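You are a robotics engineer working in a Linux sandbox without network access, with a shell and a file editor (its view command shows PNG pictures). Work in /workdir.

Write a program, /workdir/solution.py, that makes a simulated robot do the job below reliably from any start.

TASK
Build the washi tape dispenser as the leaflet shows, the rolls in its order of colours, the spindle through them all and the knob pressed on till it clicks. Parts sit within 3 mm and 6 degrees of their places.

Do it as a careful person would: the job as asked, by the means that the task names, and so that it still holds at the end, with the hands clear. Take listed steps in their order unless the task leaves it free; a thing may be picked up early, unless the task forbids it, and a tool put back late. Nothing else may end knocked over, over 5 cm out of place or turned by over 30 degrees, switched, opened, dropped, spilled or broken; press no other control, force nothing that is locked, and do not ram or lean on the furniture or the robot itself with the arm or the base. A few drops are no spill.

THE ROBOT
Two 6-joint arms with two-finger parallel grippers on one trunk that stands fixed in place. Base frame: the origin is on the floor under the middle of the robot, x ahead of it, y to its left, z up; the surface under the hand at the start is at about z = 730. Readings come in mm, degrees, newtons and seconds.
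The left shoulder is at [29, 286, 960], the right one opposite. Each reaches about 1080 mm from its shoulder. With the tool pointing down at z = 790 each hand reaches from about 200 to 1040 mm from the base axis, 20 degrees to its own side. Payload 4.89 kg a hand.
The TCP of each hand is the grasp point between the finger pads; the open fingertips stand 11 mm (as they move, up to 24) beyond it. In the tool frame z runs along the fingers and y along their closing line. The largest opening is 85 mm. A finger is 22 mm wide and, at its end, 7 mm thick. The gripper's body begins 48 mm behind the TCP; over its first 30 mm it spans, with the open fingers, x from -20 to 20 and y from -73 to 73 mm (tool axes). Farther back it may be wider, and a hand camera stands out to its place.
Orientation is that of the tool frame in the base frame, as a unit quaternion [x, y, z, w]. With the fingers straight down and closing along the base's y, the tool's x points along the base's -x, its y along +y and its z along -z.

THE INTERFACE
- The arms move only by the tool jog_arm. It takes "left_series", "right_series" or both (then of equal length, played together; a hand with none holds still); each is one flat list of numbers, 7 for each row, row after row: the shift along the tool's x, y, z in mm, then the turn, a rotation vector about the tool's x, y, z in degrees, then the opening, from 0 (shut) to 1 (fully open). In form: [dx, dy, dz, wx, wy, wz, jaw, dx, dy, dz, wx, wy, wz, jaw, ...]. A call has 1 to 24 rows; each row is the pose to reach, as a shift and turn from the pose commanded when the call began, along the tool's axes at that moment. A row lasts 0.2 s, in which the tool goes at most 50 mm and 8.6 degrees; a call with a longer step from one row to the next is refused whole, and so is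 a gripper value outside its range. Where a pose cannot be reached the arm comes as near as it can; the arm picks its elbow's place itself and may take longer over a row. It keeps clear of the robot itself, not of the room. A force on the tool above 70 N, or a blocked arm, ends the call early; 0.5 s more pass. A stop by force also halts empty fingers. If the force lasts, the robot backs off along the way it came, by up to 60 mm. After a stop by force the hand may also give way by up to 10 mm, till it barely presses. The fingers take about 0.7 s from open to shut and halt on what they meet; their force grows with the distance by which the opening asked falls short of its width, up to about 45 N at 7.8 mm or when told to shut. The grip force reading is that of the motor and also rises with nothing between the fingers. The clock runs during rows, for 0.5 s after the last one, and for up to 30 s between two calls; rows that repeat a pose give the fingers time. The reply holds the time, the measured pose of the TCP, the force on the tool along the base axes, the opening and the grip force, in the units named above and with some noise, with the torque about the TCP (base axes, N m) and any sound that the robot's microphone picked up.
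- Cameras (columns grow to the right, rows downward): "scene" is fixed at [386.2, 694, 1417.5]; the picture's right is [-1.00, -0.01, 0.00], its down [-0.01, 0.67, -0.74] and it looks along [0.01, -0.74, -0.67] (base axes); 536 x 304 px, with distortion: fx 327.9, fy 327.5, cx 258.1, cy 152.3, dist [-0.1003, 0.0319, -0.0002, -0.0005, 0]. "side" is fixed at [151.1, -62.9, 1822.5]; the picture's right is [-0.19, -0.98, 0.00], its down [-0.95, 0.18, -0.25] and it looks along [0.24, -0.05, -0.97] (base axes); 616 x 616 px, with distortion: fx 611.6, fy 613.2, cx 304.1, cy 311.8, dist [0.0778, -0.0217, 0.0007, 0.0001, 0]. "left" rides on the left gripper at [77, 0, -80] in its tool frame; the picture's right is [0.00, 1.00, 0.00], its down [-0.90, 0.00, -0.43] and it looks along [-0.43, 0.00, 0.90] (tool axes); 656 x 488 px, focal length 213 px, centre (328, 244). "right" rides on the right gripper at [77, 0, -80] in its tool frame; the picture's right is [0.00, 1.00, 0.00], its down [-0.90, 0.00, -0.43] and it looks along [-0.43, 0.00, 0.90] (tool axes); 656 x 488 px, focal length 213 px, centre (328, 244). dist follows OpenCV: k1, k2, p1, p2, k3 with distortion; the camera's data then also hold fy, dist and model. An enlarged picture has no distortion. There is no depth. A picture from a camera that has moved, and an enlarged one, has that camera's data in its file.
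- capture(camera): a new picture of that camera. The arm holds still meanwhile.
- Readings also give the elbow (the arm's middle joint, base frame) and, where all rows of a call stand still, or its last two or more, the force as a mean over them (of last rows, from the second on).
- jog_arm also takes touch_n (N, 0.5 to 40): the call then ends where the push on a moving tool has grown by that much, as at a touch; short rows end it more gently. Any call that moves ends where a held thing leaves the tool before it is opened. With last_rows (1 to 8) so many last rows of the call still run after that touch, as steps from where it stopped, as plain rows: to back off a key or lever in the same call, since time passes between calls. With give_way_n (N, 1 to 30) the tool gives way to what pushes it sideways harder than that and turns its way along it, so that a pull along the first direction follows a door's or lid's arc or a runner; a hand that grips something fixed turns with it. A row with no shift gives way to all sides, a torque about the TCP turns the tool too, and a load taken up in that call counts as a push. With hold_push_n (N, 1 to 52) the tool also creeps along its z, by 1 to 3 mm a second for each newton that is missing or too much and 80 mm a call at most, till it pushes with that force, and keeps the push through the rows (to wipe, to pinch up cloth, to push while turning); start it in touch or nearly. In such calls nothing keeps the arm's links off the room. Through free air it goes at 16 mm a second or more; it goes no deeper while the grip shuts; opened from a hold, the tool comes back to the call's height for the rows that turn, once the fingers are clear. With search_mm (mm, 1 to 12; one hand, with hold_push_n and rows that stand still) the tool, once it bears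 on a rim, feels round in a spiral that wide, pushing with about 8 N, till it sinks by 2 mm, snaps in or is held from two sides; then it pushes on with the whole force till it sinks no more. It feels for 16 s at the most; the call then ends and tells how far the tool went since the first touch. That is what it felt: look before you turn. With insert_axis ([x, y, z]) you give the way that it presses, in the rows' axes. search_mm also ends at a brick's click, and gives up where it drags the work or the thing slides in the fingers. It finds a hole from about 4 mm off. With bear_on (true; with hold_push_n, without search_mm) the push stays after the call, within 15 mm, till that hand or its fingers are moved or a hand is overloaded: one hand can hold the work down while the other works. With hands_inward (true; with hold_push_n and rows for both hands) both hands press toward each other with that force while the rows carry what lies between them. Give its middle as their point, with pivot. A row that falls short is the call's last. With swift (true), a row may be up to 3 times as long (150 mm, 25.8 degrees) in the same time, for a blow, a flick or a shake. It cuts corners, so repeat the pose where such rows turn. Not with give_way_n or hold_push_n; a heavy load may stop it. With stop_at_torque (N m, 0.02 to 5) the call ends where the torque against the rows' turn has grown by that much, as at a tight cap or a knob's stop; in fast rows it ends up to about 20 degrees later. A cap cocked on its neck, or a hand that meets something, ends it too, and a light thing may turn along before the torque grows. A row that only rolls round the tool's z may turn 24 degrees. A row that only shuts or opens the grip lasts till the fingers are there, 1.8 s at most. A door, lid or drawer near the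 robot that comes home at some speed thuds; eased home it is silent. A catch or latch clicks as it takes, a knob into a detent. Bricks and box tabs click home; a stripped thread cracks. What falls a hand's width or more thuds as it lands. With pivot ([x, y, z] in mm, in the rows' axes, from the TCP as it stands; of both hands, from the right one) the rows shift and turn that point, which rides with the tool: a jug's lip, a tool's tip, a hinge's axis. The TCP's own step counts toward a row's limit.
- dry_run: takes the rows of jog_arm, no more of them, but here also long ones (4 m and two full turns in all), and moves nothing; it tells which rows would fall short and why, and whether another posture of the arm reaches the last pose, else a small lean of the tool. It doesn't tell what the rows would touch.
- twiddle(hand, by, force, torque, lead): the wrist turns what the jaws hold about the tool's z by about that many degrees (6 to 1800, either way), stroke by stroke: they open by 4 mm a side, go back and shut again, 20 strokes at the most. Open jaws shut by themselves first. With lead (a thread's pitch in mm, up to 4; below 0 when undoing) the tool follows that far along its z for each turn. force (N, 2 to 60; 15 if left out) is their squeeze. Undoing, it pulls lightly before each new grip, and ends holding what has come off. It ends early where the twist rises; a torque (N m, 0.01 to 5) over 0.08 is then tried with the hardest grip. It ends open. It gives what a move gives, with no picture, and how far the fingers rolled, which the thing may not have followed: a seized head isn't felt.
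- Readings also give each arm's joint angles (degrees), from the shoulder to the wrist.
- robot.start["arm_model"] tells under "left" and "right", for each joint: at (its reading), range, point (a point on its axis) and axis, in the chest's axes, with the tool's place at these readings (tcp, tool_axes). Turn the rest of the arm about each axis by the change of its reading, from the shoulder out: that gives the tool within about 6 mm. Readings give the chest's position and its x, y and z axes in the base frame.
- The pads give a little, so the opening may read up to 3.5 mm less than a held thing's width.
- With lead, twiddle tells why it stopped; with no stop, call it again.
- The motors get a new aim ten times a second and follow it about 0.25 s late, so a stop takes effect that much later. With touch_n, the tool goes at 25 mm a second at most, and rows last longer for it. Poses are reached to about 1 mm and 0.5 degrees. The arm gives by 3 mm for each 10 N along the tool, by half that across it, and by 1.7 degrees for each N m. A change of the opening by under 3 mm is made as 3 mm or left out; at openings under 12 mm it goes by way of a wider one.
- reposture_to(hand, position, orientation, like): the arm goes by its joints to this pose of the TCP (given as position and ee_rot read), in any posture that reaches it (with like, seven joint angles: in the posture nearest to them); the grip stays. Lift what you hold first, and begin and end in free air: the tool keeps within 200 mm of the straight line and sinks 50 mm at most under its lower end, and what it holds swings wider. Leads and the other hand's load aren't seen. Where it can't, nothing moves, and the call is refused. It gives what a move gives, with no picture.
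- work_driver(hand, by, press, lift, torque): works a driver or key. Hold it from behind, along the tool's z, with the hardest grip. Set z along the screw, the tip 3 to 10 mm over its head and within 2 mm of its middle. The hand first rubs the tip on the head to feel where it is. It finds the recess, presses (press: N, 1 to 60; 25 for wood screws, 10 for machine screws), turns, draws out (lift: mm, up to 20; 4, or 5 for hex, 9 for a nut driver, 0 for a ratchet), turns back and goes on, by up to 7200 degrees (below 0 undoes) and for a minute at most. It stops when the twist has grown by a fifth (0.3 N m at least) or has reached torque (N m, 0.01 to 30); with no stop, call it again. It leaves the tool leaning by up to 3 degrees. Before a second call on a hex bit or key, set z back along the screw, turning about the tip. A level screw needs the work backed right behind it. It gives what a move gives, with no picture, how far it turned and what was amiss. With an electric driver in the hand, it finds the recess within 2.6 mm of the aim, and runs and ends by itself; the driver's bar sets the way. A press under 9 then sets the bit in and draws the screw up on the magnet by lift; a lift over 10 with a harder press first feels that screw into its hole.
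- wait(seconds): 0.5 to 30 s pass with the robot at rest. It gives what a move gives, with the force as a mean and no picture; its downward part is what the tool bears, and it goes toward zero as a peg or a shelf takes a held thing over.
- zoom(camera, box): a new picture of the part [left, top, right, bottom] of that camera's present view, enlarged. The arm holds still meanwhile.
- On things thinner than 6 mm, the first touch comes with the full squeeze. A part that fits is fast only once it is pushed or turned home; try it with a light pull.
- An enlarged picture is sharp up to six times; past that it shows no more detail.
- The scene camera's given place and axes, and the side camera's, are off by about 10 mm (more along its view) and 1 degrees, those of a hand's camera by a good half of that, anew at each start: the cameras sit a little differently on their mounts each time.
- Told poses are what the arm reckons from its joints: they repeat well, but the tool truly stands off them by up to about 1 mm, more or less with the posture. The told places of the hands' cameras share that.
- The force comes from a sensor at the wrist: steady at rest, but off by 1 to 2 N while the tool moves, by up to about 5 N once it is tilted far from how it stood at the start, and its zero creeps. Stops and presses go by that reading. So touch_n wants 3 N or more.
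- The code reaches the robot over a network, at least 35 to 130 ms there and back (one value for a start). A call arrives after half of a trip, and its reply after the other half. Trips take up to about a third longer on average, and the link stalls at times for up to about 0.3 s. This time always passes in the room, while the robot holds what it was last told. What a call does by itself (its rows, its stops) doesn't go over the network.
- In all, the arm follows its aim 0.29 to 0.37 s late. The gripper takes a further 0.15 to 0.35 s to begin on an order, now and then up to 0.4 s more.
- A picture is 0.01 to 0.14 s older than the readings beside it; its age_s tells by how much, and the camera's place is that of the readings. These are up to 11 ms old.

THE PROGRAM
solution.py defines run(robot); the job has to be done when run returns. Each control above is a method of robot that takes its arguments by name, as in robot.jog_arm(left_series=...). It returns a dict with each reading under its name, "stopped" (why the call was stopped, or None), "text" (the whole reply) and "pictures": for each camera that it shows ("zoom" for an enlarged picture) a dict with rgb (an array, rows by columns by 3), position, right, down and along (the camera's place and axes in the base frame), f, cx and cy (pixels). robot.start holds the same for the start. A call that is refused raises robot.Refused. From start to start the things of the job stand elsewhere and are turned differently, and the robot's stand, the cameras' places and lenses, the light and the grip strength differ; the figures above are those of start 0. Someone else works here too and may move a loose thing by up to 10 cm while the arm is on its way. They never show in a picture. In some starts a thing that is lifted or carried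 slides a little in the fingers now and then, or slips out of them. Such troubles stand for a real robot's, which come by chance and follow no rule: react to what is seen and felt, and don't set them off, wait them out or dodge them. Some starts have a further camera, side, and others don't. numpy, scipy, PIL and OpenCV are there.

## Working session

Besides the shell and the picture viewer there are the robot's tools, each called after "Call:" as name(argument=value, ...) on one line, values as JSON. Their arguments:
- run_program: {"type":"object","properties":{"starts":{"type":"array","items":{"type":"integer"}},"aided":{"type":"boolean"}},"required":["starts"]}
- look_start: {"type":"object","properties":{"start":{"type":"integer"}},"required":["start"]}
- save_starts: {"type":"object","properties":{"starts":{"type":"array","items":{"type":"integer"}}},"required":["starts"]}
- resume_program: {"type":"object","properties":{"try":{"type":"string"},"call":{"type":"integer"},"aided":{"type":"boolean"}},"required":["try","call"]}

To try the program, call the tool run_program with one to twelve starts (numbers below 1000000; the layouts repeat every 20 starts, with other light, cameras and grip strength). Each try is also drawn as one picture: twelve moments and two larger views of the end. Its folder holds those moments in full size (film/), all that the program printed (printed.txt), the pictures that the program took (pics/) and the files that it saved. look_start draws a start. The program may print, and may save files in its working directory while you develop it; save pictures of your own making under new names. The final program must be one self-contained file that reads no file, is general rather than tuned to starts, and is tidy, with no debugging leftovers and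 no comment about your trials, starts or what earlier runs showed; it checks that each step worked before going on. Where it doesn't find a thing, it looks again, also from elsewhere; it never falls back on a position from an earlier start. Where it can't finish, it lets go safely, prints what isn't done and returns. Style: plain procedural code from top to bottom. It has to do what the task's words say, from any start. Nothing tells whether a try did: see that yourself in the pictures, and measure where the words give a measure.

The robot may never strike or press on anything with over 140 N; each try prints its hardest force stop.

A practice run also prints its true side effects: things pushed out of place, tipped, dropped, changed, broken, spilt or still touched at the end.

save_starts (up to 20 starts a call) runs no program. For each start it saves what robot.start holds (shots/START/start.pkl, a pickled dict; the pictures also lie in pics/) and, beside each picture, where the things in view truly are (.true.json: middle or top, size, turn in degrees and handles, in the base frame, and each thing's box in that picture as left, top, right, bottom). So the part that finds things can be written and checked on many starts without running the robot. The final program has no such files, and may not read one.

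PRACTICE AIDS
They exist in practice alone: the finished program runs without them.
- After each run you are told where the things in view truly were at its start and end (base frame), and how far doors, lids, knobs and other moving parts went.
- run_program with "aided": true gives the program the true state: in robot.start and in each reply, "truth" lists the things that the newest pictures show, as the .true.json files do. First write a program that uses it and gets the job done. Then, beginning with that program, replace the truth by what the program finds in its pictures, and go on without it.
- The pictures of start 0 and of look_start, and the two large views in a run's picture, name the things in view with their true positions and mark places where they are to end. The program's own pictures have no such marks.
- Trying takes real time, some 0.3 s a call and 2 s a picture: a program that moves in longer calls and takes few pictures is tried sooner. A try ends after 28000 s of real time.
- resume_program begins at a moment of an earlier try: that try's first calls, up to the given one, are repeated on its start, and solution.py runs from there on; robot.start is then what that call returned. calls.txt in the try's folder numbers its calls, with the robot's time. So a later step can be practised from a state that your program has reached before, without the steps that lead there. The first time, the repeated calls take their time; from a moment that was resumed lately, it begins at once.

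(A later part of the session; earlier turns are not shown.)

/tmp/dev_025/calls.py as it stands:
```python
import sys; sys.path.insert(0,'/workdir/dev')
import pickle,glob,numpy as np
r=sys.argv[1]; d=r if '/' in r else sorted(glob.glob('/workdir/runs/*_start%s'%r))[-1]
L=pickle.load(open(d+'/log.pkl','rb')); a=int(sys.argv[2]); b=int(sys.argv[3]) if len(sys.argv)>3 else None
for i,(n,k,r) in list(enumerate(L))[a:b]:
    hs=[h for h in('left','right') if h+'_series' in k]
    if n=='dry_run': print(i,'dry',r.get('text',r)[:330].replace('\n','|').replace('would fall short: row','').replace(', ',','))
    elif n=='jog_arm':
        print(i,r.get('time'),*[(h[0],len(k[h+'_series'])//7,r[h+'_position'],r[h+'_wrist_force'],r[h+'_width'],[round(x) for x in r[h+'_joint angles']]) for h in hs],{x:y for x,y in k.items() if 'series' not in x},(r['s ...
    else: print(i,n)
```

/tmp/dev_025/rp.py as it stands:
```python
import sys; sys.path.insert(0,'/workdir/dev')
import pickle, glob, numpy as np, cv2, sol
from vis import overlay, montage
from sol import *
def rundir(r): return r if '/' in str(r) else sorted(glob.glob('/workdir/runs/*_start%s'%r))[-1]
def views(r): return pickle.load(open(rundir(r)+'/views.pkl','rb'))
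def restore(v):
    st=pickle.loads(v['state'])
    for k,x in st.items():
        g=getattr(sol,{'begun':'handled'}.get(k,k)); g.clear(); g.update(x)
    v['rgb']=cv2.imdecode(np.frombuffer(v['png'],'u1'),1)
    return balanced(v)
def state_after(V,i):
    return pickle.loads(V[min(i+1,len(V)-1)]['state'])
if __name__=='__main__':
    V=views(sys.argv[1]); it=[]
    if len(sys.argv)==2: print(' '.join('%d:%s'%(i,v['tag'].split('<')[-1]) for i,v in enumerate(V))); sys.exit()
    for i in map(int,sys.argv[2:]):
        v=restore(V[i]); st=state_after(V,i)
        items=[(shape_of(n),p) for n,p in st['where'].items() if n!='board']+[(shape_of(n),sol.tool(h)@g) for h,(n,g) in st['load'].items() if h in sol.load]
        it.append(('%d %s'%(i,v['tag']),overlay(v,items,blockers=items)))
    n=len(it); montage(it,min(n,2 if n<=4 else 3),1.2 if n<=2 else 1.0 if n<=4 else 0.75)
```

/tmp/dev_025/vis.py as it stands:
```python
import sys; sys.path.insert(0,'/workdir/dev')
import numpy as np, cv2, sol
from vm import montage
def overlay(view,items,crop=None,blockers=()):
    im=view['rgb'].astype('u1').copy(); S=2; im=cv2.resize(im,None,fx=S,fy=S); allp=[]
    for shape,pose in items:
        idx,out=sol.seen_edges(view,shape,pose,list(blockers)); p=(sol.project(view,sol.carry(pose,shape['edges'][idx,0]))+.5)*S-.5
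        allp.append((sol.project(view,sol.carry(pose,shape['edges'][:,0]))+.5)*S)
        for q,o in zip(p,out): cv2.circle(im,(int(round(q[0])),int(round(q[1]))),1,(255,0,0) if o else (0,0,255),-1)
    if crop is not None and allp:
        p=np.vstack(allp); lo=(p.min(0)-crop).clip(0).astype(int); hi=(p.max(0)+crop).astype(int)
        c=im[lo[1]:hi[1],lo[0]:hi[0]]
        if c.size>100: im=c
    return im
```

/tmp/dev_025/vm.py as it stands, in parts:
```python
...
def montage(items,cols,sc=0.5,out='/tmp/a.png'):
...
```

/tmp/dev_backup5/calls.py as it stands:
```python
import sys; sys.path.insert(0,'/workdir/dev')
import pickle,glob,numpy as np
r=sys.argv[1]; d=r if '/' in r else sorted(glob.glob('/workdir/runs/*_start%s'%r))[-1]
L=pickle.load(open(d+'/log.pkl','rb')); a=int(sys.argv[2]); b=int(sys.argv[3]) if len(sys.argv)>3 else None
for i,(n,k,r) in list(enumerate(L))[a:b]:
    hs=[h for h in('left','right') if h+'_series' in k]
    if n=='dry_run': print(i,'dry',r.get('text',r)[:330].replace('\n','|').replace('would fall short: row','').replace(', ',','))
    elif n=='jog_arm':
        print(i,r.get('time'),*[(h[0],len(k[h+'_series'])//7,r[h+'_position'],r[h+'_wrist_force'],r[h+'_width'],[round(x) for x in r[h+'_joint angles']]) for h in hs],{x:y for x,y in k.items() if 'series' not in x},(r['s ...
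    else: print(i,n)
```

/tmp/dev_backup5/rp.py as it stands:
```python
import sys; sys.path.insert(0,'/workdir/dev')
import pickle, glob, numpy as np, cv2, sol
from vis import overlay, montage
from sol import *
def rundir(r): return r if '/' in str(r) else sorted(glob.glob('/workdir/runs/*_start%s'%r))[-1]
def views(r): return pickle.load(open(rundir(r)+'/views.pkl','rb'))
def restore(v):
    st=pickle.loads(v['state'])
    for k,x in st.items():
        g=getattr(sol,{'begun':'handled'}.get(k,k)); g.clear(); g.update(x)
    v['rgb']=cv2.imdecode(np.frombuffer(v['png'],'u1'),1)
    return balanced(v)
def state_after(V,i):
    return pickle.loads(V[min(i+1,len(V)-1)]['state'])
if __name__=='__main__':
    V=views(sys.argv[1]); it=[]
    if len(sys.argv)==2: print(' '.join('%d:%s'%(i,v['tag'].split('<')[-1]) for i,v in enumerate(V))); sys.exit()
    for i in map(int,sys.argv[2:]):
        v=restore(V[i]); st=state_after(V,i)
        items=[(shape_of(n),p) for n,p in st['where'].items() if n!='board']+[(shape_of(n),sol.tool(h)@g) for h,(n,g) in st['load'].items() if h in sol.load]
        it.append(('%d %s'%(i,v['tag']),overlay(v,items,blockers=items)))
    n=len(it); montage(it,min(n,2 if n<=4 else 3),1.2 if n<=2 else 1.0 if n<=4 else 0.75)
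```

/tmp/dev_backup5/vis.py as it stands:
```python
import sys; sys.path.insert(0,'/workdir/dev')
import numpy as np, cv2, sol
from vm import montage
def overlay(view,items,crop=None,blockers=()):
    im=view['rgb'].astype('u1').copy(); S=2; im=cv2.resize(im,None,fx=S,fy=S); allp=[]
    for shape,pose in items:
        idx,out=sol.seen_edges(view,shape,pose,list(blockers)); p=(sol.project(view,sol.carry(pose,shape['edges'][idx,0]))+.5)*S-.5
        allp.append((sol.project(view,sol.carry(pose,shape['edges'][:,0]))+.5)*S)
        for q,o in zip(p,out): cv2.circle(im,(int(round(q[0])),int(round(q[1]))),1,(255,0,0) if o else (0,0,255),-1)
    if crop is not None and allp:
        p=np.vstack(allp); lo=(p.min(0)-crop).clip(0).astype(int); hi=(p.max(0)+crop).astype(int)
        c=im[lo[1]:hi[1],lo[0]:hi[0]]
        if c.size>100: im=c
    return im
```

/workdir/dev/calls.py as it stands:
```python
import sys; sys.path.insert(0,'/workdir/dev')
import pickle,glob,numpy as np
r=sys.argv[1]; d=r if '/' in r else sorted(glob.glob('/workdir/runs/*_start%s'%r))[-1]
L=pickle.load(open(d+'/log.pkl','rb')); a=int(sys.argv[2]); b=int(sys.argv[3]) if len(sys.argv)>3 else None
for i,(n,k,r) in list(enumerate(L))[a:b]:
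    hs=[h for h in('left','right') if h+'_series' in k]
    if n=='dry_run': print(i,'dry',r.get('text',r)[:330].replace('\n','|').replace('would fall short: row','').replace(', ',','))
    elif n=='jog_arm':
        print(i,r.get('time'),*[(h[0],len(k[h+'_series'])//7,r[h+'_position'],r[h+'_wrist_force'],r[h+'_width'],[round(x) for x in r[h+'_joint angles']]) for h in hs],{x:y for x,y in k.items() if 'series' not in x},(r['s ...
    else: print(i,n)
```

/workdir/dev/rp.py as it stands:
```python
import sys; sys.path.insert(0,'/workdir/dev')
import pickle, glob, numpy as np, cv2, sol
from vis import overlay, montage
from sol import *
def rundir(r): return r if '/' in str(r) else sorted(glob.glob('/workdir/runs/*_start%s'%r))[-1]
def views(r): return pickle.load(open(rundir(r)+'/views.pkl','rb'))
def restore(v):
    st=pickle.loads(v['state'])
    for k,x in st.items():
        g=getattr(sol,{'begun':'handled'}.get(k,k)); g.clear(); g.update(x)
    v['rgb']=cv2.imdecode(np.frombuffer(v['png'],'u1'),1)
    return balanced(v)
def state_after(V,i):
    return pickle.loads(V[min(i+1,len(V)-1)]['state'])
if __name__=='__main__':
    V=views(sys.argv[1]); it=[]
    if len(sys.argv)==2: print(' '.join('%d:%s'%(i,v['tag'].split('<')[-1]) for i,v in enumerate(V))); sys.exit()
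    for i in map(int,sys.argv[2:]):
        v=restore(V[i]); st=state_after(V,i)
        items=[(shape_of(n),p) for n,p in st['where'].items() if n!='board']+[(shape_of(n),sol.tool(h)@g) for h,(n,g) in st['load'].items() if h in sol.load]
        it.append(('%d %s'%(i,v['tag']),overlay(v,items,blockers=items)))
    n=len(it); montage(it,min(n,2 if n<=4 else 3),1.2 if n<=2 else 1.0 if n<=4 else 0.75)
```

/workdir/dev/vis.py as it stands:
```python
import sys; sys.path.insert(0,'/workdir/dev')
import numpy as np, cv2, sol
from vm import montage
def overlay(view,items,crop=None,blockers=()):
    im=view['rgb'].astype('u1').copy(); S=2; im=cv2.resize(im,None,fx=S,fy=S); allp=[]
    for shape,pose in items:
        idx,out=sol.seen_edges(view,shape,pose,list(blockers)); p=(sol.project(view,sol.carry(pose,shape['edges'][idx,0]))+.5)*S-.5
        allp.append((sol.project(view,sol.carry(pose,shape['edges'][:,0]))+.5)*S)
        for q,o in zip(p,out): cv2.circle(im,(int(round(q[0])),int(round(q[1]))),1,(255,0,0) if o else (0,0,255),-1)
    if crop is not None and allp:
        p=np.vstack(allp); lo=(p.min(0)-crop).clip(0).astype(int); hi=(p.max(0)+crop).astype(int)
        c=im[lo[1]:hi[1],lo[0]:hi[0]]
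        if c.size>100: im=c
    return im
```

Call:
run_program(starts=[12,14,15,17,19,5,6,8,13,1], aided=true)

```text
start 12: the program ran to its end; ended at 904 s after 618 calls; force stops 0; side effects: none; picture: runs/027_start12/film.png
truly, at the start (base frame, mm): white cheek middle [470.0, 50.0, 766.0], turned 0.0 degrees; white cheek middle [390.0, 50.0, 766.0], turned 0.0 degrees; pink washi roll middle [488.0, -316.0, 745.0], turned -38.0 degrees; orange washi roll middle [373.0, -123.0, 745.0], turned -117.0 degrees; yellow washi roll middle [315.0, -364.0, 743.0], turned -26.0 degrees; green washi roll middle [368.0, -574.0, 744.0], turned -177.0 degrees; teal washi roll middle [384.0, -447.0, 745.0], turned 30.0 degrees; blue washi roll middle [618.0, -391.0, 745.0], turned 134.0 degrees; purple washi roll middle [335.0, -282.0, 745.0], turned 119.0 degrees; wooden spindle middle [595.0, -166.0, 756.0], turned -84.0 degrees; gold front bar middle [342.0, 202.0, 744.0], turned -87.0 degrees; wooden back rail middle [494.0, 239.0, 743.0], turned 108.0 degrees; red end knob middle [395.0, 160.0, 746.0], turned 29.0 degrees; dispenser leaflet middle [771.0, -163.0, 863.0], turned -91.0 degrees; dispenser base middle [465.0, -170.0, 752.0], turned -90.0 degrees; green project board middle [485.0, -170.0, 738.0], turned -90.0 degrees
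truly, at the end (base frame, mm): white cheek middle [466.0, -94.0, 774.0], turned 90.0 degrees; white cheek middle [465.0, -246.0, 774.0], turned 90.0 degrees; pink washi roll middle [466.0, -112.0, 779.0], turned 0.0 degrees; orange washi roll middle [466.0, -131.0, 779.0], turned -180.0 degrees; yellow washi roll middle [466.0, -151.0, 779.0], turned 0.0 degrees; green washi roll middle [466.0, -170.0, 779.0], turned 0.0 degrees; teal washi roll middle [466.0, -190.0, 779.0], turned 0.0 degrees; blue washi roll middle [466.0, -209.0, 779.0], turned -180.0 degrees; purple washi roll middle [466.0, -228.0, 779.0], turned 0.0 degrees; wooden spindle middle [466.0, -174.0, 779.0], turned 180.0 degrees; gold front bar middle [432.0, -170.0, 792.0], turned 90.0 degrees; wooden back rail middle [498.0, -170.0, 792.0], turned -90.0 degrees; red end knob middle [466.0, -82.0, 779.0], turned 180.0 degrees; shut purple tin middle [600.0, 330.0, 740.0], turned -78.0 degrees; red ribbon reel middle [600.0, -670.0, 739.0], turned -90.0 degrees; blue ribbon reel middle [695.0, -665.0, 739.0], turned -90.0 degrees
DROP left cheek [469.8, 50.6, 820.1] c60
104 s: the left cheek slipped out of the fingers
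DROP pink [488.6, -316.8, 770.0] c122
182 s: the right arm was stopped
DROP yellow [318.0, -359.2, 769.4] c216
313 s: the right arm was stopped
DROP knob [417.2, 119.3, 814.0] c453
653 s: the knob slipped out of the fingers
DROP rail [498.6, -141.6, 854.1] c506
734 s: the rail slipped out of the fingers
743 s: the rail is no longer where it was
The dispenser is built.
end 903.7

start 14: the program ran to its end; ended at 944 s after 638 calls; force stops 0; side effects: none; picture: runs/027_start14/film.png
truly, at the start (base frame, mm): white cheek middle [470.0, 150.0, 766.0], turned 0.0 degrees; white cheek middle [390.0, 150.0, 766.0], turned 0.0 degrees; pink washi roll middle [459.0, -477.0, 744.0], turned 45.0 degrees; orange washi roll middle [383.0, -450.0, 745.0], turned 162.0 degrees; yellow washi roll middle [374.0, -186.0, 745.0], turned -13.0 degrees; green washi roll middle [609.0, -312.0, 745.0], turned -95.0 degrees; teal washi roll middle [574.0, -452.0, 745.0], turned 100.0 degrees; blue washi roll middle [314.0, -281.0, 743.0], turned 179.0 degrees; purple washi roll middle [483.0, -234.0, 745.0], turned -150.0 degrees; wooden spindle middle [595.0, -66.0, 756.0], turned -86.0 degrees; gold front bar middle [555.0, 175.0, 751.0], turned -90.0 degrees; wooden back rail middle [617.0, 279.0, 748.0], turned 73.0 degrees; red end knob middle [374.0, 279.0, 746.0], turned 69.0 degrees; dispenser base middle [465.0, -70.0, 752.0], turned -90.0 degrees; green project board middle [485.0, -70.0, 738.0], turned -90.0 degrees; red ribbon reel middle [600.0, -570.0, 739.0], turned -90.0 degrees
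truly, at the end (base frame, mm): white cheek middle [465.0, 7.0, 774.0], turned 90.0 degrees; white cheek middle [465.0, -146.0, 774.0], turned 90.0 degrees; pink washi roll middle [465.0, -12.0, 779.0], turned 0.0 degrees; orange washi roll middle [465.0, -31.0, 779.0], turned 180.0 degrees; yellow washi roll middle [465.0, -50.0, 779.0], turned 0.0 degrees; green washi roll middle [465.0, -70.0, 779.0], turned 180.0 degrees; teal washi roll middle [465.0, -89.0, 779.0], turned 180.0 degrees; blue washi roll middle [465.0, -108.0, 779.0], turned 180.0 degrees; purple washi roll middle [465.0, -128.0, 779.0], turned 180.0 degrees; wooden spindle middle [465.0, -73.0, 779.0], turned -180.0 degrees; gold front bar middle [431.0, -70.0, 792.0], turned -90.0 degrees; wooden back rail middle [498.0, -70.0, 792.0], turned -90.0 degrees; red end knob middle [465.0, 19.0, 779.0], turned -180.0 degrees; shut purple tin middle [600.0, 430.0, 740.0], turned -78.0 degrees; red ribbon reel middle [600.0, -570.0, 739.0], turned -90.0 degrees; blue ribbon reel middle [695.0, -565.0, 739.0], turned -90.0 degrees
DROP right cheek [441.8, -54.0, 882.0] c86
139 s: the right cheek slipped out of the fingers
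223 s: the pink slipped out of the fingers
DROP blue [313.4, -279.4, 789.1] c349
512 s: the blue slipped out of the fingers
DROP rail [616.6, 281.3, 775.6] c509
749 s: the left arm was stopped
818 s: the rail does not go into its place
DROP bar [552.5, 177.3, 790.3] c595
879 s: the bar slipped out of the fingers
The dispenser is built.
end 943.7

start 15: the program ran to its end; ended at 924 s after 612 calls; force stops 0; side effects: none; picture: runs/027_start15/film.png
truly, at the start (base frame, mm): white cheek middle [370.0, 100.0, 766.0], turned 0.0 degrees; white cheek middle [290.0, 100.0, 766.0], turned 0.0 degrees; pink washi roll middle [391.0, -459.0, 745.0], turned 179.0 degrees; orange washi roll middle [468.0, -269.0, 745.0], turned 138.0 degrees; yellow washi roll middle [261.0, -470.0, 745.0], turned 144.0 degrees; green washi roll middle [476.0, -390.0, 745.0], turned 104.0 degrees; teal washi roll middle [253.0, -197.0, 745.0], turned 29.0 degrees; blue washi roll middle [306.0, -369.0, 745.0], turned -176.0 degrees; purple washi roll middle [441.0, -526.0, 744.0], turned -56.0 degrees; wooden spindle middle [495.0, -116.0, 756.0], turned -85.0 degrees; gold front bar middle [455.0, 125.0, 751.0], turned -90.0 degrees; wooden back rail middle [505.0, 125.0, 751.0], turned -90.0 degrees; red end knob middle [450.0, 279.0, 746.0], turned 100.0 degrees; dispenser leaflet middle [691.0, -120.0, 863.0], turned -91.0 degrees; shut green tin middle [607.0, 375.0, 740.0], turned -85.0 degrees; shut purple tin middle [500.0, 380.0, 740.0], turned -78.0 degrees
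truly, at the end (base frame, mm): white cheek middle [365.0, -197.0, 774.0], turned 90.0 degrees; white cheek middle [366.0, -44.0, 774.0], turned 90.0 degrees; pink washi roll middle [365.0, -62.0, 779.0], turned 180.0 degrees; orange washi roll middle [365.0, -81.0, 779.0], turned 180.0 degrees; yellow washi roll middle [365.0, -101.0, 779.0], turned 180.0 degrees; green washi roll middle [365.0, -120.0, 779.0], turned 180.0 degrees; teal washi roll middle [365.0, -140.0, 779.0], turned 0.0 degrees; blue washi roll middle [365.0, -159.0, 779.0], turned 0.0 degrees; purple washi roll middle [365.0, -178.0, 779.0], turned 0.0 degrees; wooden spindle middle [365.0, -123.0, 779.0], turned 179.0 degrees; gold front bar middle [332.0, -121.0, 792.0], turned -90.0 degrees; wooden back rail middle [398.0, -121.0, 792.0], turned 90.0 degrees; red end knob middle [366.0, -31.0, 779.0], turned 0.0 degrees; shut purple tin middle [500.0, 380.0, 740.0], turned -78.0 degrees; red ribbon reel middle [500.0, -620.0, 739.0], turned -90.0 degrees; blue ribbon reel middle [595.0, -615.0, 739.0], turned -90.0 degrees
DROP right cheek [370.7, 99.9, 807.4] c83
139 s: the left arm was stopped
DROP green [476.1, -390.4, 772.5] c230
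349 s: the right arm was stopped
DROP blue [365.8, -231.6, 867.6] c323
483 s: the blue slipped out of the fingers
DROP rail [503.7, 124.4, 799.6] c489
748 s: the rail slipped out of the fingers
763 s: the fingers did not get hold of the rail
848 s: the rail does not go into its place
The dispenser is built.
end 924.0

start 17: the program ran to its end; ended at 389 s after 275 calls; force stops 1, the hardest at 99 N; side effects: none; picture: runs/027_start17/film.png
truly, at the start (base frame, mm): white cheek middle [420.0, 150.0, 766.0], turned 0.0 degrees; white cheek middle [340.0, 150.0, 766.0], turned 0.0 degrees; pink washi roll middle [277.0, -308.0, 745.0], turned 160.0 degrees; orange washi roll middle [389.0, -286.0, 745.0], turned 148.0 degrees; yellow washi roll middle [408.0, -477.0, 744.0], turned 158.0 degrees; green washi roll middle [495.0, -434.0, 745.0], turned 130.0 degrees; teal washi roll middle [272.0, 15.0, 745.0], turned -49.0 degrees; blue washi roll middle [511.0, -230.0, 745.0], turned -7.0 degrees; purple washi roll middle [322.0, -153.0, 745.0], turned 126.0 degrees; wooden spindle middle [545.0, -66.0, 756.0], turned -86.0 degrees; gold front bar middle [517.0, 231.0, 751.0], turned 82.0 degrees; wooden back rail middle [568.0, 192.0, 749.0], turned 95.0 degrees; red end knob middle [370.0, 314.0, 746.0], turned -25.0 degrees; dispenser leaflet middle [763.0, -109.0, 863.0], turned -105.0 degrees; dispenser base middle [415.0, -70.0, 752.0], turned -90.0 degrees; green project board middle [435.0, -70.0, 738.0], turned -90.0 degrees
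truly, at the end (base frame, mm): white cheek middle [415.0, 6.0, 774.0], turned 91.0 degrees; white cheek middle [416.0, -147.0, 774.0], turned 90.0 degrees; pink washi roll middle [415.0, -13.0, 779.0], turned -180.0 degrees; orange washi roll middle [415.0, -32.0, 779.0], turned -180.0 degrees; yellow washi roll middle [415.0, -51.0, 779.0], turned 180.0 degrees; green washi roll middle [495.0, -434.0, 745.0], turned 130.0 degrees; teal washi roll middle [272.0, 15.0, 745.0], turned -49.0 degrees; blue washi roll middle [511.0, -230.0, 745.0], turned -7.0 degrees; purple washi roll middle [322.0, -153.0, 745.0], turned 126.0 degrees; wooden spindle middle [545.0, -66.0, 756.0], turned -86.0 degrees; gold front bar middle [517.0, 231.0, 751.0], turned 82.0 degrees; wooden back rail middle [568.0, 192.0, 749.0], turned 95.0 degrees; red end knob middle [370.0, 314.0, 746.0], turned -25.0 degrees; shut purple tin middle [550.0, 430.0, 740.0], turned -78.0 degrees; shut green tin middle [657.0, 425.0, 740.0], turned -85.0 degrees; shut orange tin middle [608.0, 492.0, 740.0], turned -110.0 degrees
DROP left cheek [420.2, 150.9, 807.8] c60
101 s: the left arm was stopped
DROP right cheek [340.4, 150.9, 809.9] c85
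133 s: the left arm was stopped
DROP pink [281.2, -306.4, 785.7] c113
171 s: the pink slipped out of the fingers
239 s: the fingers did not get hold of the orange
0)
SystemError: watchdog st axes: [[1.0, 0.0002, -0.001], [-0.0002, 1.0, -0.0007], [0.001, 0.0007, 1.0]]
stops so far: 1, the hardest at 99 N
stopped in row 4 (left hand): the force on the tool passed its limit at 99 N (the readings are from after the stop) (hand on the other arm); the commanded pose is now the measured one

start 19: the program ran to its end; ended at 805 s after 570 calls; force stops 0; side effects: none; picture: runs/027_start19/film.png
truly, at the start (base frame, mm): white cheek middle [670.0, 200.0, 766.0], turned 0.0 degrees; white cheek middle [590.0, 200.0, 766.0], turned 0.0 degrees; pink washi roll middle [560.0, -416.0, 745.0], turned -61.0 degrees; orange washi roll middle [821.0, -352.0, 745.0], turned -155.0 degrees; yellow washi roll middle [561.0, -130.0, 745.0], turned 16.0 degrees; green washi roll middle [832.0, -200.0, 745.0], turned -28.0 degrees; teal washi roll middle [662.0, -285.0, 745.0], turned 42.0 degrees; blue washi roll middle [512.0, -213.0, 742.0], turned 151.0 degrees; purple washi roll middle [546.0, 4.0, 745.0], turned -122.0 degrees; wooden spindle middle [795.0, -16.0, 756.0], turned -87.0 degrees; gold front bar middle [760.0, 235.0, 751.0], turned -80.0 degrees; wooden back rail middle [805.0, 225.0, 751.0], turned -90.0 degrees; red end knob middle [580.0, 376.0, 746.0], turned -118.0 degrees; dispenser base middle [665.0, -20.0, 752.0], turned -90.0 degrees; green project board middle [685.0, -20.0, 738.0], turned -90.0 degrees; shut purple tin middle [800.0, 480.0, 740.0], turned -78.0 degrees
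truly, at the end (base frame, mm): white cheek middle [666.0, -96.0, 774.0], turned 90.0 degrees; white cheek middle [666.0, 56.0, 774.0], turned 90.0 degrees; pink washi roll middle [666.0, 38.0, 779.0], turned 0.0 degrees; orange washi roll middle [666.0, 19.0, 779.0], turned 180.0 degrees; yellow washi roll middle [666.0, 0.0, 779.0], turned 0.0 degrees; green washi roll middle [666.0, -20.0, 779.0], turned 0.0 degrees; teal washi roll middle [666.0, -40.0, 779.0], turned 180.0 degrees; blue washi roll middle [666.0, -59.0, 779.0], turned 180.0 degrees; purple washi roll middle [665.0, -79.0, 779.0], turned 180.0 degrees; wooden spindle middle [666.0, -23.0, 779.0], turned -180.0 degrees; gold front bar middle [633.0, -21.0, 792.0], turned -90.0 degrees; wooden back rail middle [699.0, -21.0, 792.0], turned -90.0 degrees; red end knob middle [666.0, 69.0, 779.0], turned 0.0 degrees; shut purple tin middle [800.0, 480.0, 740.0], turned -78.0 degrees; red ribbon reel middle [800.0, -520.0, 739.0], turned -90.0 degrees; white ribbon reel middle [852.0, -582.0, 739.0], turned -90.0 degrees
DROP left cheek [590.0, 200.6, 820.3] c61
107 s: the left cheek slipped out of the fingers
DROP right cheek [670.5, 201.0, 814.4] c98
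152 s: the left arm was stopped
240 s: the fingers did not get hold of the orange
DROP orange [791.4, -285.7, 770.5] c178
256 s: the right arm was stopped
DROP spindle [795.5, -80.7, 799.4] c437
618 s: the spindle slipped out of the fingers
DROP rail [699.0, -19.8, 852.2] c532
758 s: the rail slipped out of the fingers
764 s: the rail is no longer where it was
DROP bar [633.2, -20.0, 852.9] c559
794 s: the bar slipped out of the fingers
The dispenser is built.
end 804.6

start 5: the program ran to its end; ended at 824 s after 557 calls; force stops 0; side effects: none; picture: runs/027_start5/film.png
truly, at the start (base frame, mm): white cheek middle [420.0, 250.0, 766.0], turned 0.0 degrees; white cheek middle [340.0, 250.0, 766.0], turned 0.0 degrees; pink washi roll middle [557.0, -110.0, 745.0], turned -179.0 degrees; orange washi roll middle [450.0, -223.0, 745.0], turned -78.0 degrees; yellow washi roll middle [282.0, -378.0, 743.0], turned 11.0 degrees; green washi roll middle [489.0, -326.0, 745.0], turned 109.0 degrees; teal washi roll middle [418.0, -111.0, 745.0], turned -72.0 degrees; blue washi roll middle [569.0, -312.0, 745.0], turned 178.0 degrees; purple washi roll middle [330.0, -277.0, 745.0], turned -8.0 degrees; wooden spindle middle [545.0, 34.0, 756.0], turned -86.0 degrees; gold front bar middle [522.0, 355.0, 744.0], turned 168.0 degrees; wooden back rail middle [359.0, 422.0, 744.0], turned -5.0 degrees; red end knob middle [311.0, 122.0, 746.0], turned 180.0 degrees; dispenser leaflet middle [753.0, 11.0, 863.0], turned -98.0 degrees; shut green tin middle [657.0, 525.0, 740.0], turned -85.0 degrees; shut purple tin middle [550.0, 530.0, 740.0], turned -78.0 degrees
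truly, at the end (base frame, mm): white cheek middle [415.0, 106.0, 774.0], turned 90.0 degrees; white cheek middle [415.0, -46.0, 774.0], turned 90.0 degrees; pink washi roll middle [415.0, 88.0, 779.0], turned -180.0 degrees; orange washi roll middle [415.0, 69.0, 779.0], turned 0.0 degrees; yellow washi roll middle [415.0, 49.0, 779.0], turned 0.0 degrees; green washi roll middle [415.0, 30.0, 779.0], turned -180.0 degrees; teal washi roll middle [415.0, 11.0, 779.0], turned -180.0 degrees; blue washi roll middle [415.0, -9.0, 779.0], turned -180.0 degrees; purple washi roll middle [415.0, -28.0, 779.0], turned 0.0 degrees; wooden spindle middle [415.0, 26.0, 779.0], turned 0.0 degrees; gold front bar middle [382.0, 31.0, 792.0], turned -90.0 degrees; wooden back rail middle [448.0, 29.0, 792.0], turned -90.0 degrees; red end knob middle [414.0, 118.0, 779.0], turned -180.0 degrees; shut purple tin middle [550.0, 530.0, 740.0], turned -78.0 degrees; red ribbon reel middle [550.0, -470.0, 739.0], turned -90.0 degrees; blue ribbon reel middle [645.0, -465.0, 739.0], turned -90.0 degrees
DROP left cheek [418.8, 249.8, 807.5] c60
105 s: the left arm was stopped
DROP knob [404.6, 153.8, 864.5] c420
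626 s: the knob slipped out of the fingers
DROP bar [499.6, 358.9, 795.7] c514
764 s: the bar slipped out of the fingers
The dispenser is built.
end 823.5

start 6: the program ran to its end; ended at 915 s after 624 calls; force stops 0; side effects: none; picture: runs/027_start6/film.png
truly, at the start (base frame, mm): white cheek middle [720.0, 250.0, 766.0], turned 0.0 degrees; white cheek middle [640.0, 250.0, 766.0], turned 0.0 degrees; pink washi roll middle [885.0, -282.0, 745.0], turned 0.0 degrees; orange washi roll middle [587.0, 125.0, 745.0], turned -170.0 degrees; yellow washi roll middle [799.0, -113.0, 745.0], turned -104.0 degrees; green washi roll middle [617.0, -65.0, 745.0], turned -174.0 degrees; teal washi roll middle [589.0, -375.0, 744.0], turned 152.0 degrees; blue washi roll middle [755.0, -339.0, 745.0], turned -32.0 degrees; purple washi roll middle [666.0, -352.0, 745.0], turned 101.0 degrees; wooden spindle middle [845.0, 34.0, 756.0], turned -85.0 degrees; gold front bar middle [805.0, 275.0, 751.0], turned -90.0 degrees; wooden back rail middle [770.0, 421.0, 744.0], turned 13.0 degrees; red end knob middle [600.0, 55.0, 746.0], turned -128.0 degrees; dispenser base middle [715.0, 30.0, 752.0], turned -90.0 degrees; green project board middle [735.0, 30.0, 738.0], turned -90.0 degrees; red ribbon reel middle [850.0, -470.0, 739.0], turned -90.0 degrees
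truly, at the end (base frame, mm): white cheek middle [715.0, 106.0, 774.0], turned 90.0 degrees; white cheek middle [715.0, -47.0, 774.0], turned 90.0 degrees; pink washi roll middle [715.0, 88.0, 779.0], turned -180.0 degrees; orange washi roll middle [715.0, 68.0, 779.0], turned -180.0 degrees; yellow washi roll middle [715.0, 49.0, 779.0], turned -180.0 degrees; green washi roll middle [715.0, 30.0, 779.0], turned -180.0 degrees; teal washi roll middle [715.0, 11.0, 779.0], turned 0.0 degrees; blue washi roll middle [715.0, -9.0, 779.0], turned 0.0 degrees; purple washi roll middle [715.0, -28.0, 779.0], turned -180.0 degrees; wooden spindle middle [715.0, 26.0, 779.0], turned 0.0 degrees; gold front bar middle [682.0, 29.0, 792.0], turned -90.0 degrees; wooden back rail middle [748.0, 30.0, 792.0], turned -90.0 degrees; red end knob middle [715.0, 118.0, 779.0], turned 0.0 degrees; shut purple tin middle [850.0, 530.0, 740.0], turned -78.0 degrees; red ribbon reel middle [850.0, -470.0, 739.0], turned -90.0 degrees; white ribbon reel middle [902.0, -532.0, 739.0], turned -90.0 degrees
DROP left cheek [720.1, 251.0, 830.0] c61
110 s: the left cheek slipped out of the fingers
DROP right cheek [640.6, 250.4, 809.8] c97
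153 s: the left arm was stopped
DROP yellow [734.6, -117.9, 831.4] c208
315 s: the yellow slipped out of the fingers
DROP blue [716.0, -63.9, 869.1] c351
520 s: the blue slipped out of the fingers
DROP knob [686.1, 139.3, 864.2] c488
726 s: the knob slipped out of the fingers
DROP rail [770.1, 420.3, 780.2] c545
804 s: the rail slipped out of the fingers
DROP bar [804.8, 275.0, 787.3] c596
879 s: the bar slipped out of the fingers
The dispenser is built.
end 914.5

start 8: the program ran to its end; ended at 1116 s after 733 calls; force stops 0; side effects: none; picture: runs/027_start8/film.png
truly, at the start (base frame, mm): white cheek middle [370.0, 50.0, 766.0], turned 0.0 degrees; white cheek middle [290.0, 50.0, 766.0], turned 0.0 degrees; pink washi roll middle [300.0, -306.0, 745.0], turned 98.0 degrees; orange washi roll middle [476.0, -546.0, 745.0], turned -131.0 degrees; yellow washi roll middle [314.0, -568.0, 745.0], turned -80.0 degrees; green washi roll middle [462.0, -372.0, 745.0], turned -179.0 degrees; teal washi roll middle [388.0, -512.0, 745.0], turned -146.0 degrees; blue washi roll middle [383.0, -359.0, 745.0], turned -114.0 degrees; purple washi roll middle [211.0, -425.0, 742.0], turned 18.0 degrees; wooden spindle middle [495.0, -166.0, 756.0], turned -88.0 degrees; gold front bar middle [455.0, 215.0, 744.0], turned 164.0 degrees; wooden back rail middle [505.0, 75.0, 751.0], turned -90.0 degrees; red end knob middle [334.0, 147.0, 746.0], turned 91.0 degrees; dispenser leaflet middle [717.0, -182.0, 863.0], turned -97.0 degrees; red ribbon reel middle [500.0, -670.0, 739.0], turned -90.0 degrees; blue ribbon reel middle [595.0, -665.0, 739.0], turned -90.0 degrees
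truly, at the end (base frame, mm): white cheek middle [365.0, -92.0, 774.0], turned 90.0 degrees; white cheek middle [365.0, -245.0, 774.0], turned 90.0 degrees; pink washi roll middle [365.0, -111.0, 779.0], turned 0.0 degrees; orange washi roll middle [365.0, -131.0, 779.0], turned 180.0 degrees; yellow washi roll middle [365.0, -150.0, 779.0], turned 0.0 degrees; green washi roll middle [365.0, -169.0, 779.0], turned -180.0 degrees; teal washi roll middle [365.0, -188.0, 779.0], turned -180.0 degrees; blue washi roll middle [365.0, -208.0, 779.0], turned 179.0 degrees; purple washi roll middle [365.0, -228.0, 779.0], turned 0.0 degrees; wooden spindle middle [365.0, -174.0, 779.0], turned 0.0 degrees; gold front bar middle [455.0, 215.0, 744.0], turned 164.0 degrees; wooden back rail middle [505.0, 75.0, 751.0], turned -90.0 degrees; red end knob middle [344.0, 131.0, 755.0], turned -43.0 degrees; shut purple tin middle [500.0, 330.0, 740.0], turned -78.0 degrees; red ribbon reel middle [500.0, -670.0, 739.0], turned -90.0 degrees; blue ribbon reel middle [595.0, -665.0, 739.0], turned -90.0 degrees
DROP purple [220.0, -423.8, 787.0] c336
510 s: the purple slipped out of the fingers
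DROP spindle [365.0, -420.3, 816.4] c409
619 s: the spindle slipped out of the fingers
676 s: the spindle does not go in
DROP knob [364.4, -39.2, 795.5] c505
774 s: the knob slipped out of the fingers
Not done: knob, rail, bar
end 1115.6

start 13: the program ran to its end; ended at 892 s after 607 calls; force stops 0; side effects: none; picture: runs/027_start13/film.png
truly, at the start (base frame, mm): white cheek middle [720.0, 150.0, 766.0], turned 0.0 degrees; white cheek middle [640.0, 150.0, 766.0], turned 0.0 degrees; pink washi roll middle [813.0, -360.0, 745.0], turned 78.0 degrees; orange washi roll middle [733.0, -358.0, 745.0], turned 115.0 degrees; yellow washi roll middle [623.0, -128.0, 745.0], turned 155.0 degrees; green washi roll middle [812.0, -453.0, 745.0], turned -151.0 degrees; teal washi roll middle [657.0, -244.0, 745.0], turned 63.0 degrees; blue washi roll middle [722.0, -426.0, 745.0], turned -1.0 degrees; purple washi roll middle [874.0, -374.0, 745.0], turned -93.0 degrees; wooden spindle middle [845.0, -66.0, 756.0], turned -84.0 degrees; gold front bar middle [805.0, 175.0, 751.0], turned -90.0 degrees; wooden back rail middle [873.0, 243.0, 750.0], turned 63.0 degrees; red end knob middle [635.0, 342.0, 743.0], turned 175.0 degrees; shut purple tin middle [850.0, 430.0, 740.0], turned -78.0 degrees; dispenser base middle [715.0, -70.0, 752.0], turned -90.0 degrees; green project board middle [735.0, -70.0, 738.0], turned -90.0 degrees
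truly, at the end (base frame, mm): white cheek middle [716.0, 5.0, 774.0], turned -90.0 degrees; white cheek middle [715.0, -147.0, 774.0], turned 90.0 degrees; pink washi roll middle [715.0, -13.0, 779.0], turned 0.0 degrees; orange washi roll middle [715.0, -32.0, 779.0], turned 180.0 degrees; yellow washi roll middle [715.0, -51.0, 779.0], turned 180.0 degrees; green washi roll middle [715.0, -71.0, 779.0], turned 180.0 degrees; teal washi roll middle [715.0, -90.0, 779.0], turned 0.0 degrees; blue washi roll middle [715.0, -109.0, 779.0], turned 0.0 degrees; purple washi roll middle [715.0, -128.0, 779.0], turned 180.0 degrees; wooden spindle middle [715.0, -74.0, 779.0], turned 180.0 degrees; gold front bar middle [682.0, -72.0, 792.0], turned -90.0 degrees; wooden back rail middle [748.0, -72.0, 792.0], turned -90.0 degrees; red end knob middle [716.0, 18.0, 779.0], turned 180.0 degrees; red ribbon reel middle [850.0, -570.0, 739.0], turned -90.0 degrees; shut purple tin middle [850.0, 430.0, 740.0], turned -78.0 degrees; white ribbon reel middle [902.0, -632.0, 739.0], turned -90.0 degrees
DROP left cheek [718.9, 127.9, 841.6] c63
110 s: the left cheek slipped out of the fingers
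DROP pink [812.9, -358.9, 784.8] c143
225 s: the pink slipped out of the fingers
DROP yellow [621.9, -127.1, 785.0] c232
351 s: the yellow slipped out of the fingers
DROP bar [802.0, 175.1, 777.9] c578
851 s: the left arm was stopped
The dispenser is built.
end 891.9

start 1: the program ran to its end; ended at 870 s after 563 calls; force stops 0; side effects: none; picture: runs/027_start1/film.png
truly, at the start (base frame, mm): white cheek middle [820.0, 250.0, 766.0], turned 0.0 degrees; white cheek middle [740.0, 250.0, 766.0], turned 0.0 degrees; pink washi roll middle [710.0, 56.0, 745.0], turned 5.0 degrees; orange washi roll middle [666.0, -325.0, 743.0], turned 116.0 degrees; yellow washi roll middle [870.0, -363.0, 745.0], turned 102.0 degrees; green washi roll middle [726.0, -19.0, 745.0], turned 15.0 degrees; teal washi roll middle [763.0, -121.0, 745.0], turned 131.0 degrees; blue washi roll middle [668.0, -134.0, 744.0], turned -9.0 degrees; purple washi roll middle [893.0, -288.0, 745.0], turned -7.0 degrees; wooden spindle middle [945.0, 34.0, 756.0], turned -86.0 degrees; gold front bar middle [938.0, 229.0, 751.0], turned 125.0 degrees; wooden back rail middle [773.0, 417.0, 744.0], turned -98.0 degrees; red end knob middle [681.0, 126.0, 746.0], turned 161.0 degrees
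truly, at the end (base frame, mm): white cheek middle [814.0, 106.0, 775.0], turned 90.0 degrees; white cheek middle [815.0, -47.0, 774.0], turned 90.0 degrees; pink washi roll middle [815.0, 88.0, 779.0], turned 0.0 degrees; orange washi roll middle [815.0, 69.0, 779.0], turned -180.0 degrees; yellow washi roll middle [815.0, 50.0, 779.0], turned -180.0 degrees; green washi roll middle [815.0, 30.0, 779.0], turned 0.0 degrees; teal washi roll middle [815.0, 11.0, 779.0], turned -180.0 degrees; blue washi roll middle [815.0, -8.0, 779.0], turned 0.0 degrees; purple washi roll middle [815.0, -28.0, 779.0], turned 0.0 degrees; wooden spindle middle [815.0, 27.0, 779.0], turned 0.0 degrees; gold front bar middle [781.0, 29.0, 792.0], turned 90.0 degrees; wooden back rail middle [847.0, 31.0, 792.0], turned -90.0 degrees; red end knob middle [815.0, 119.0, 779.0], turned -180.0 degrees; shut purple tin middle [950.0, 530.0, 740.0], turned -78.0 degrees; red ribbon reel middle [950.0, -470.0, 739.0], turned -90.0 degrees; white ribbon reel middle [1002.0, -532.0, 739.0], turned -90.0 degrees
DROP right cheek [739.1, 249.7, 829.9] c88
144 s: the right cheek slipped out of the fingers
The dispenser is built.
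end 870.4
```

```bash
cd /workdir; tail -42 runs/027_start17/trace.txt | cut -c1-170 | head -24; python3 dev/calls.py runs/027_start17 258 275 | cut -c1-220; echo; grep -A60 "774 s" runs/027_start8/trace.txt | cut -c1-130 | head -32
```

```text
  base [-0.  -0.4  0.5 -0.   0.   0.1] 0.72
  lower orange 0 [ 0.  -0.5 -1.9] [-0.6  0.2  0.1]
  confirm orange 0.67 [415.2 -31.9 777.6] tilt 90 [ 0.2  0.1 -1.4] t292 v38 c205
  seated? orange [[0.0, -0.3, 0.0]] 0.4
  confirm yellow 0.94 [ 408.  -477.4  743. ] tilt 17 [ 0.  -0.4 -1. ] t298 v39 c210
  hover yellow 0.94 [ 407.8 -477.4  744. ] tilt 17 [-0.2 -0.4 -0. ] t303 v40 c213
  took yellow right 41.5 [-0.   0.6  0.5  0.3 -0.2 -0.1] tilt 17
  held yellow 0.87 [ 0.  -0.3 -0. ] [-0.6 -0.3 18.1] [-0.  0. 17.]
  meet [-0.2  0.7  0.1] [-0.3 -0.5  0. ]
  held yellow 0.85 [ 0.   0.9 -0. ] [ 0.6 -0.1 15.3] [ 1.6 -0.2 13.5]
  base [ 0.2 -0.   0.3  0.   0.   0.1] 0.77
  lower yellow 0 [ 0.3  0.1 -1.9] [-0.6  0.   0.2]
  confirm yellow 0.30 [415.5 -50.7 777.4] tilt 90 [ 0.5  0.3 -1.6] t346 v44 c243
  confirm yellow 0.25 [409.1 -44.9 802.4] tilt 2 [-5.9  6.1 23.4] t356 v46 c251
  confirm yellow 0.24 [409.6 -44.3 802.4] tilt 2 [-5.4  6.7 23.4] t360 v47 c254
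  confirm yellow 0.34 [415.3 -50.5 778.5] tilt 90 [ 0.3  0.5 -0.5] t372 v49 c262
  confirm yellow 0.12 [400.7 -60.8 759.7] tilt 89 [-14.3  -9.8 -19.3] t381 v51 c270
0)
  File "solution.py", line 1050, in look_down
    if view_from_above(hand, point, height, yaws):
       ~~~~~~~~~~~~~~~^^^^^^^^^^^^^^^^^^^^^^^^^^^
  File "solution.py", line 629, in view_from_above
    return any(travel(hand, pose) for _, pose in sorted(options, key=lambda option: option[0])[:8])
  File "solution.py", line 629, in <genexpr>
258 dry every row is in reach
259 368.5 ('r', 11, [419.8, -429.9, 929.9], [0.2, 0.1, 0.2], 56.4, [-24, -14, 0, 135, 121, 90, -24]) {} 
260 dry every row is in reach
261 371.7 ('l', 12, [448.0, -82.3, 897.4], [-0.7, 0.0, -0.1], 50.8, [40, 26, 0, 95, 121, 90, -5]) {} 
262 zoom
263 dry every row is in reach
264 375.2 ('l', 11, [420.6, 290.7, 931.1], [-0.5, -0.1, -0.4], 50.8, [-1, -10, 0, 132, 122, 90, -1]) {} 
265 dry every row is in reach
266 378.3 ('r', 11, [509.1, -45.5, 947.8], [0.1, -0.5, -0.1], 56.4, [26, 16, 0, 101, 117, 90, -19]) {} 
267 capture
268 dry every row is in reach
269 380.9 ('r', 5, [442.7, -12.4, 879.9], [0.2, -0.3, 0.5], 56.4, [33, 18, 0, 110, 128, 90, -12]) {} 
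270 zoom
271 dry every row is in reach
272 386.7 ('r', 9, [388.7, 190.8, 947.4], [0.1, -0.6, -0.3], 56.4, [51, 30, 0, 80, 110, 90, 51]) {} 
273 capture
274 dry every row is in reach

774 s: the knob slipped out of the fingers
  confirm knob 0.93 [359.3 -30.8 746.2] tilt 0 [ 0.3 -0.8  0.2] t782 v82 c510
  confirm knob 0.95 [359.2 -30.9 746.3] tilt 0 [ 0.2 -0.9  0.3] t784 v83 c513
  seated? knob [[-8.9, 47.7, 0.0]] 90.3
  hover knob 0.87 [359.2 -30.8 745.8] tilt 0 [ 0.2 -0.8 -0.2] t788 v84 c516
  seated? knob [[-9.0, 47.7, 0.0]] 90.3
  took knob left 31.5 [ 0.1 -0.5  0.2 -0.1  0.1  0. ] tilt 30
  held knob 0.85 [-0. -1.  0.] [-6.4 -0.2 26.8] [-2.9 -0.  23.5]
  hole? [0.41 0.61 1.63]
  confirm knob 0.90 [346.4 131.5 755.2] tilt 96 [-0.6 -0.5  0.2] t813 v86 c530
  seated? knob [[-22.6, 213.6, 0.0]] 45.2
  hover knob 0.77 [347.9 132.7 754.8] tilt 97 [ 0.9  0.7 -0.2] t818 v87 c533
  seated? knob [[-21.3, 214.5, -0.0]] 45.4
  took knob left 33.6 [-0.2 -0.1 -0.   0.  -0.   0.1] tilt 58
  held knob 0.89 [ 0.1 -0.4 -0.1] [-6.5 -0.3 23.7] [-3.2  0.  19.5]
  hole? [0.43 0.59 0.9 ]
  confirm knob 0.91 [345.8 130.6 755.5] tilt 96 [-0.2 -0.4  0.5] t839 v89 c547
  seated? knob [[-23.0, 212.7, 0.0]] 44.7
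  hover knob 0.75 [346.8 131.6 754.8] tilt 97 [ 0.8  0.6 -0.2] t843 v90 c550
  seated? knob [[-22.1, 213.5, -0.0]] 44.9
  took knob left 33.6 [-0.3 -0.1  0.3  0.1  0.2 -0.2] tilt 58
  held knob 0.89 [-0.  -0.1  0. ] [-6.6 -0.3 23.9] [-3.3  0.  19.8]
  hole? [0.44 0.62 0.89]
  confirm knob 0.91 [346.3 130.4 755.3] tilt 96 [ 0.3 -0.6  0.3] t864 v92 c564
  seated? knob [[-22.5, 212.5, 0.0]] 44.7
  hover knob 0.75 [347.2 131.2 754.8] tilt 97 [ 1.2  0.2 -0.2] t869 v93 c567
  seated? knob [[-21.7, 213.2, 0.0]] 44.8
  took knob left 33.6 [-0.5 -0.4  0.4  0.   0.2 -0.1] tilt 58
  held knob 0.89 [ 0.  -0.1 -0. ] [-6.7 -0.2 23.6] [-3.5 -0.  19.9]
  hole? [0.44 0.6  0.89]
  confirm knob 0.92 [346.  130.2 755.1] tilt 96 [ 0.  -0.8  0.1] t890 v95 c581
  seated? knob [[-22.8, 212.4, 0.0]] 44.4
```

View /workdir/runs/027_start17/film.png

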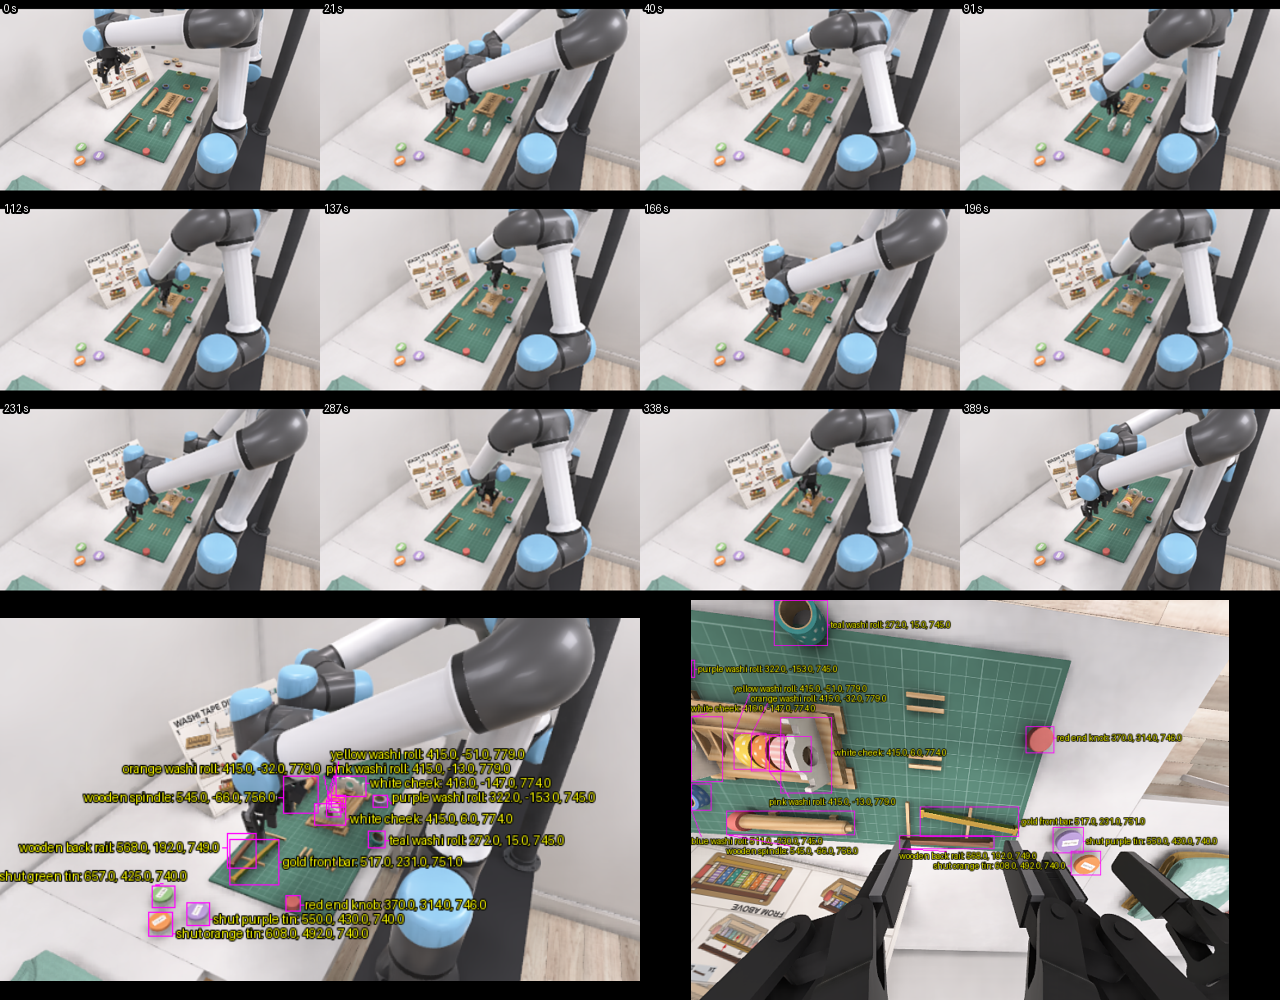

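```bash
cd /workdir; cat > /tmp/k.py <<'E'
import sys; sys.path.insert(0,'/workdir/dev')
from rp import *
it=[]
for r,i in [('027_start17',44),('027_start17',49),('027_start17',38),('027_start8',85),('027_start8',88),('027_start8',86)]:
    V=views('runs/'+r); v=restore(V[i]); it.append(('%s %d'%(r,i),v['rgb']))
montage(it,3,0.7)
E
python3 /tmp/k.py; grep -h "took \(pink\|orange\|yellow\|green\|teal\|blue\|purple\) left" runs/02*/trace.txt | wc -l; grep -h "confirm \(pink\|orange\|yellow\|green\|teal\|blue\|purple\) .*tilt \(8[5-9]\|9[0-5]\)" runs/02[0567]*/trace.txt | awk '$3<0.5{print $2,$3}' | sort | tr '\n' ';'
```

```text
0
green 0.39;pink 0.26;pink 0.44;pink 0.46;pink 0.49;purple 0.29;purple 0.30;purple 0.30;purple 0.31;purple 0.31;purple 0.31;purple 0.32;purple 0.32;purple 0.32;purple 0.32;purple 0.33;purple 0.33;purple 0.34;purple 0.37;purple 0.44;yellow 0.12;yellow 0.30;yellow 0.34;yellow 0.38;yellow 0.41;yellow 0.43;yellow 0.45;yellow 0.47;yellow 0.48;yellow 0.49;
```

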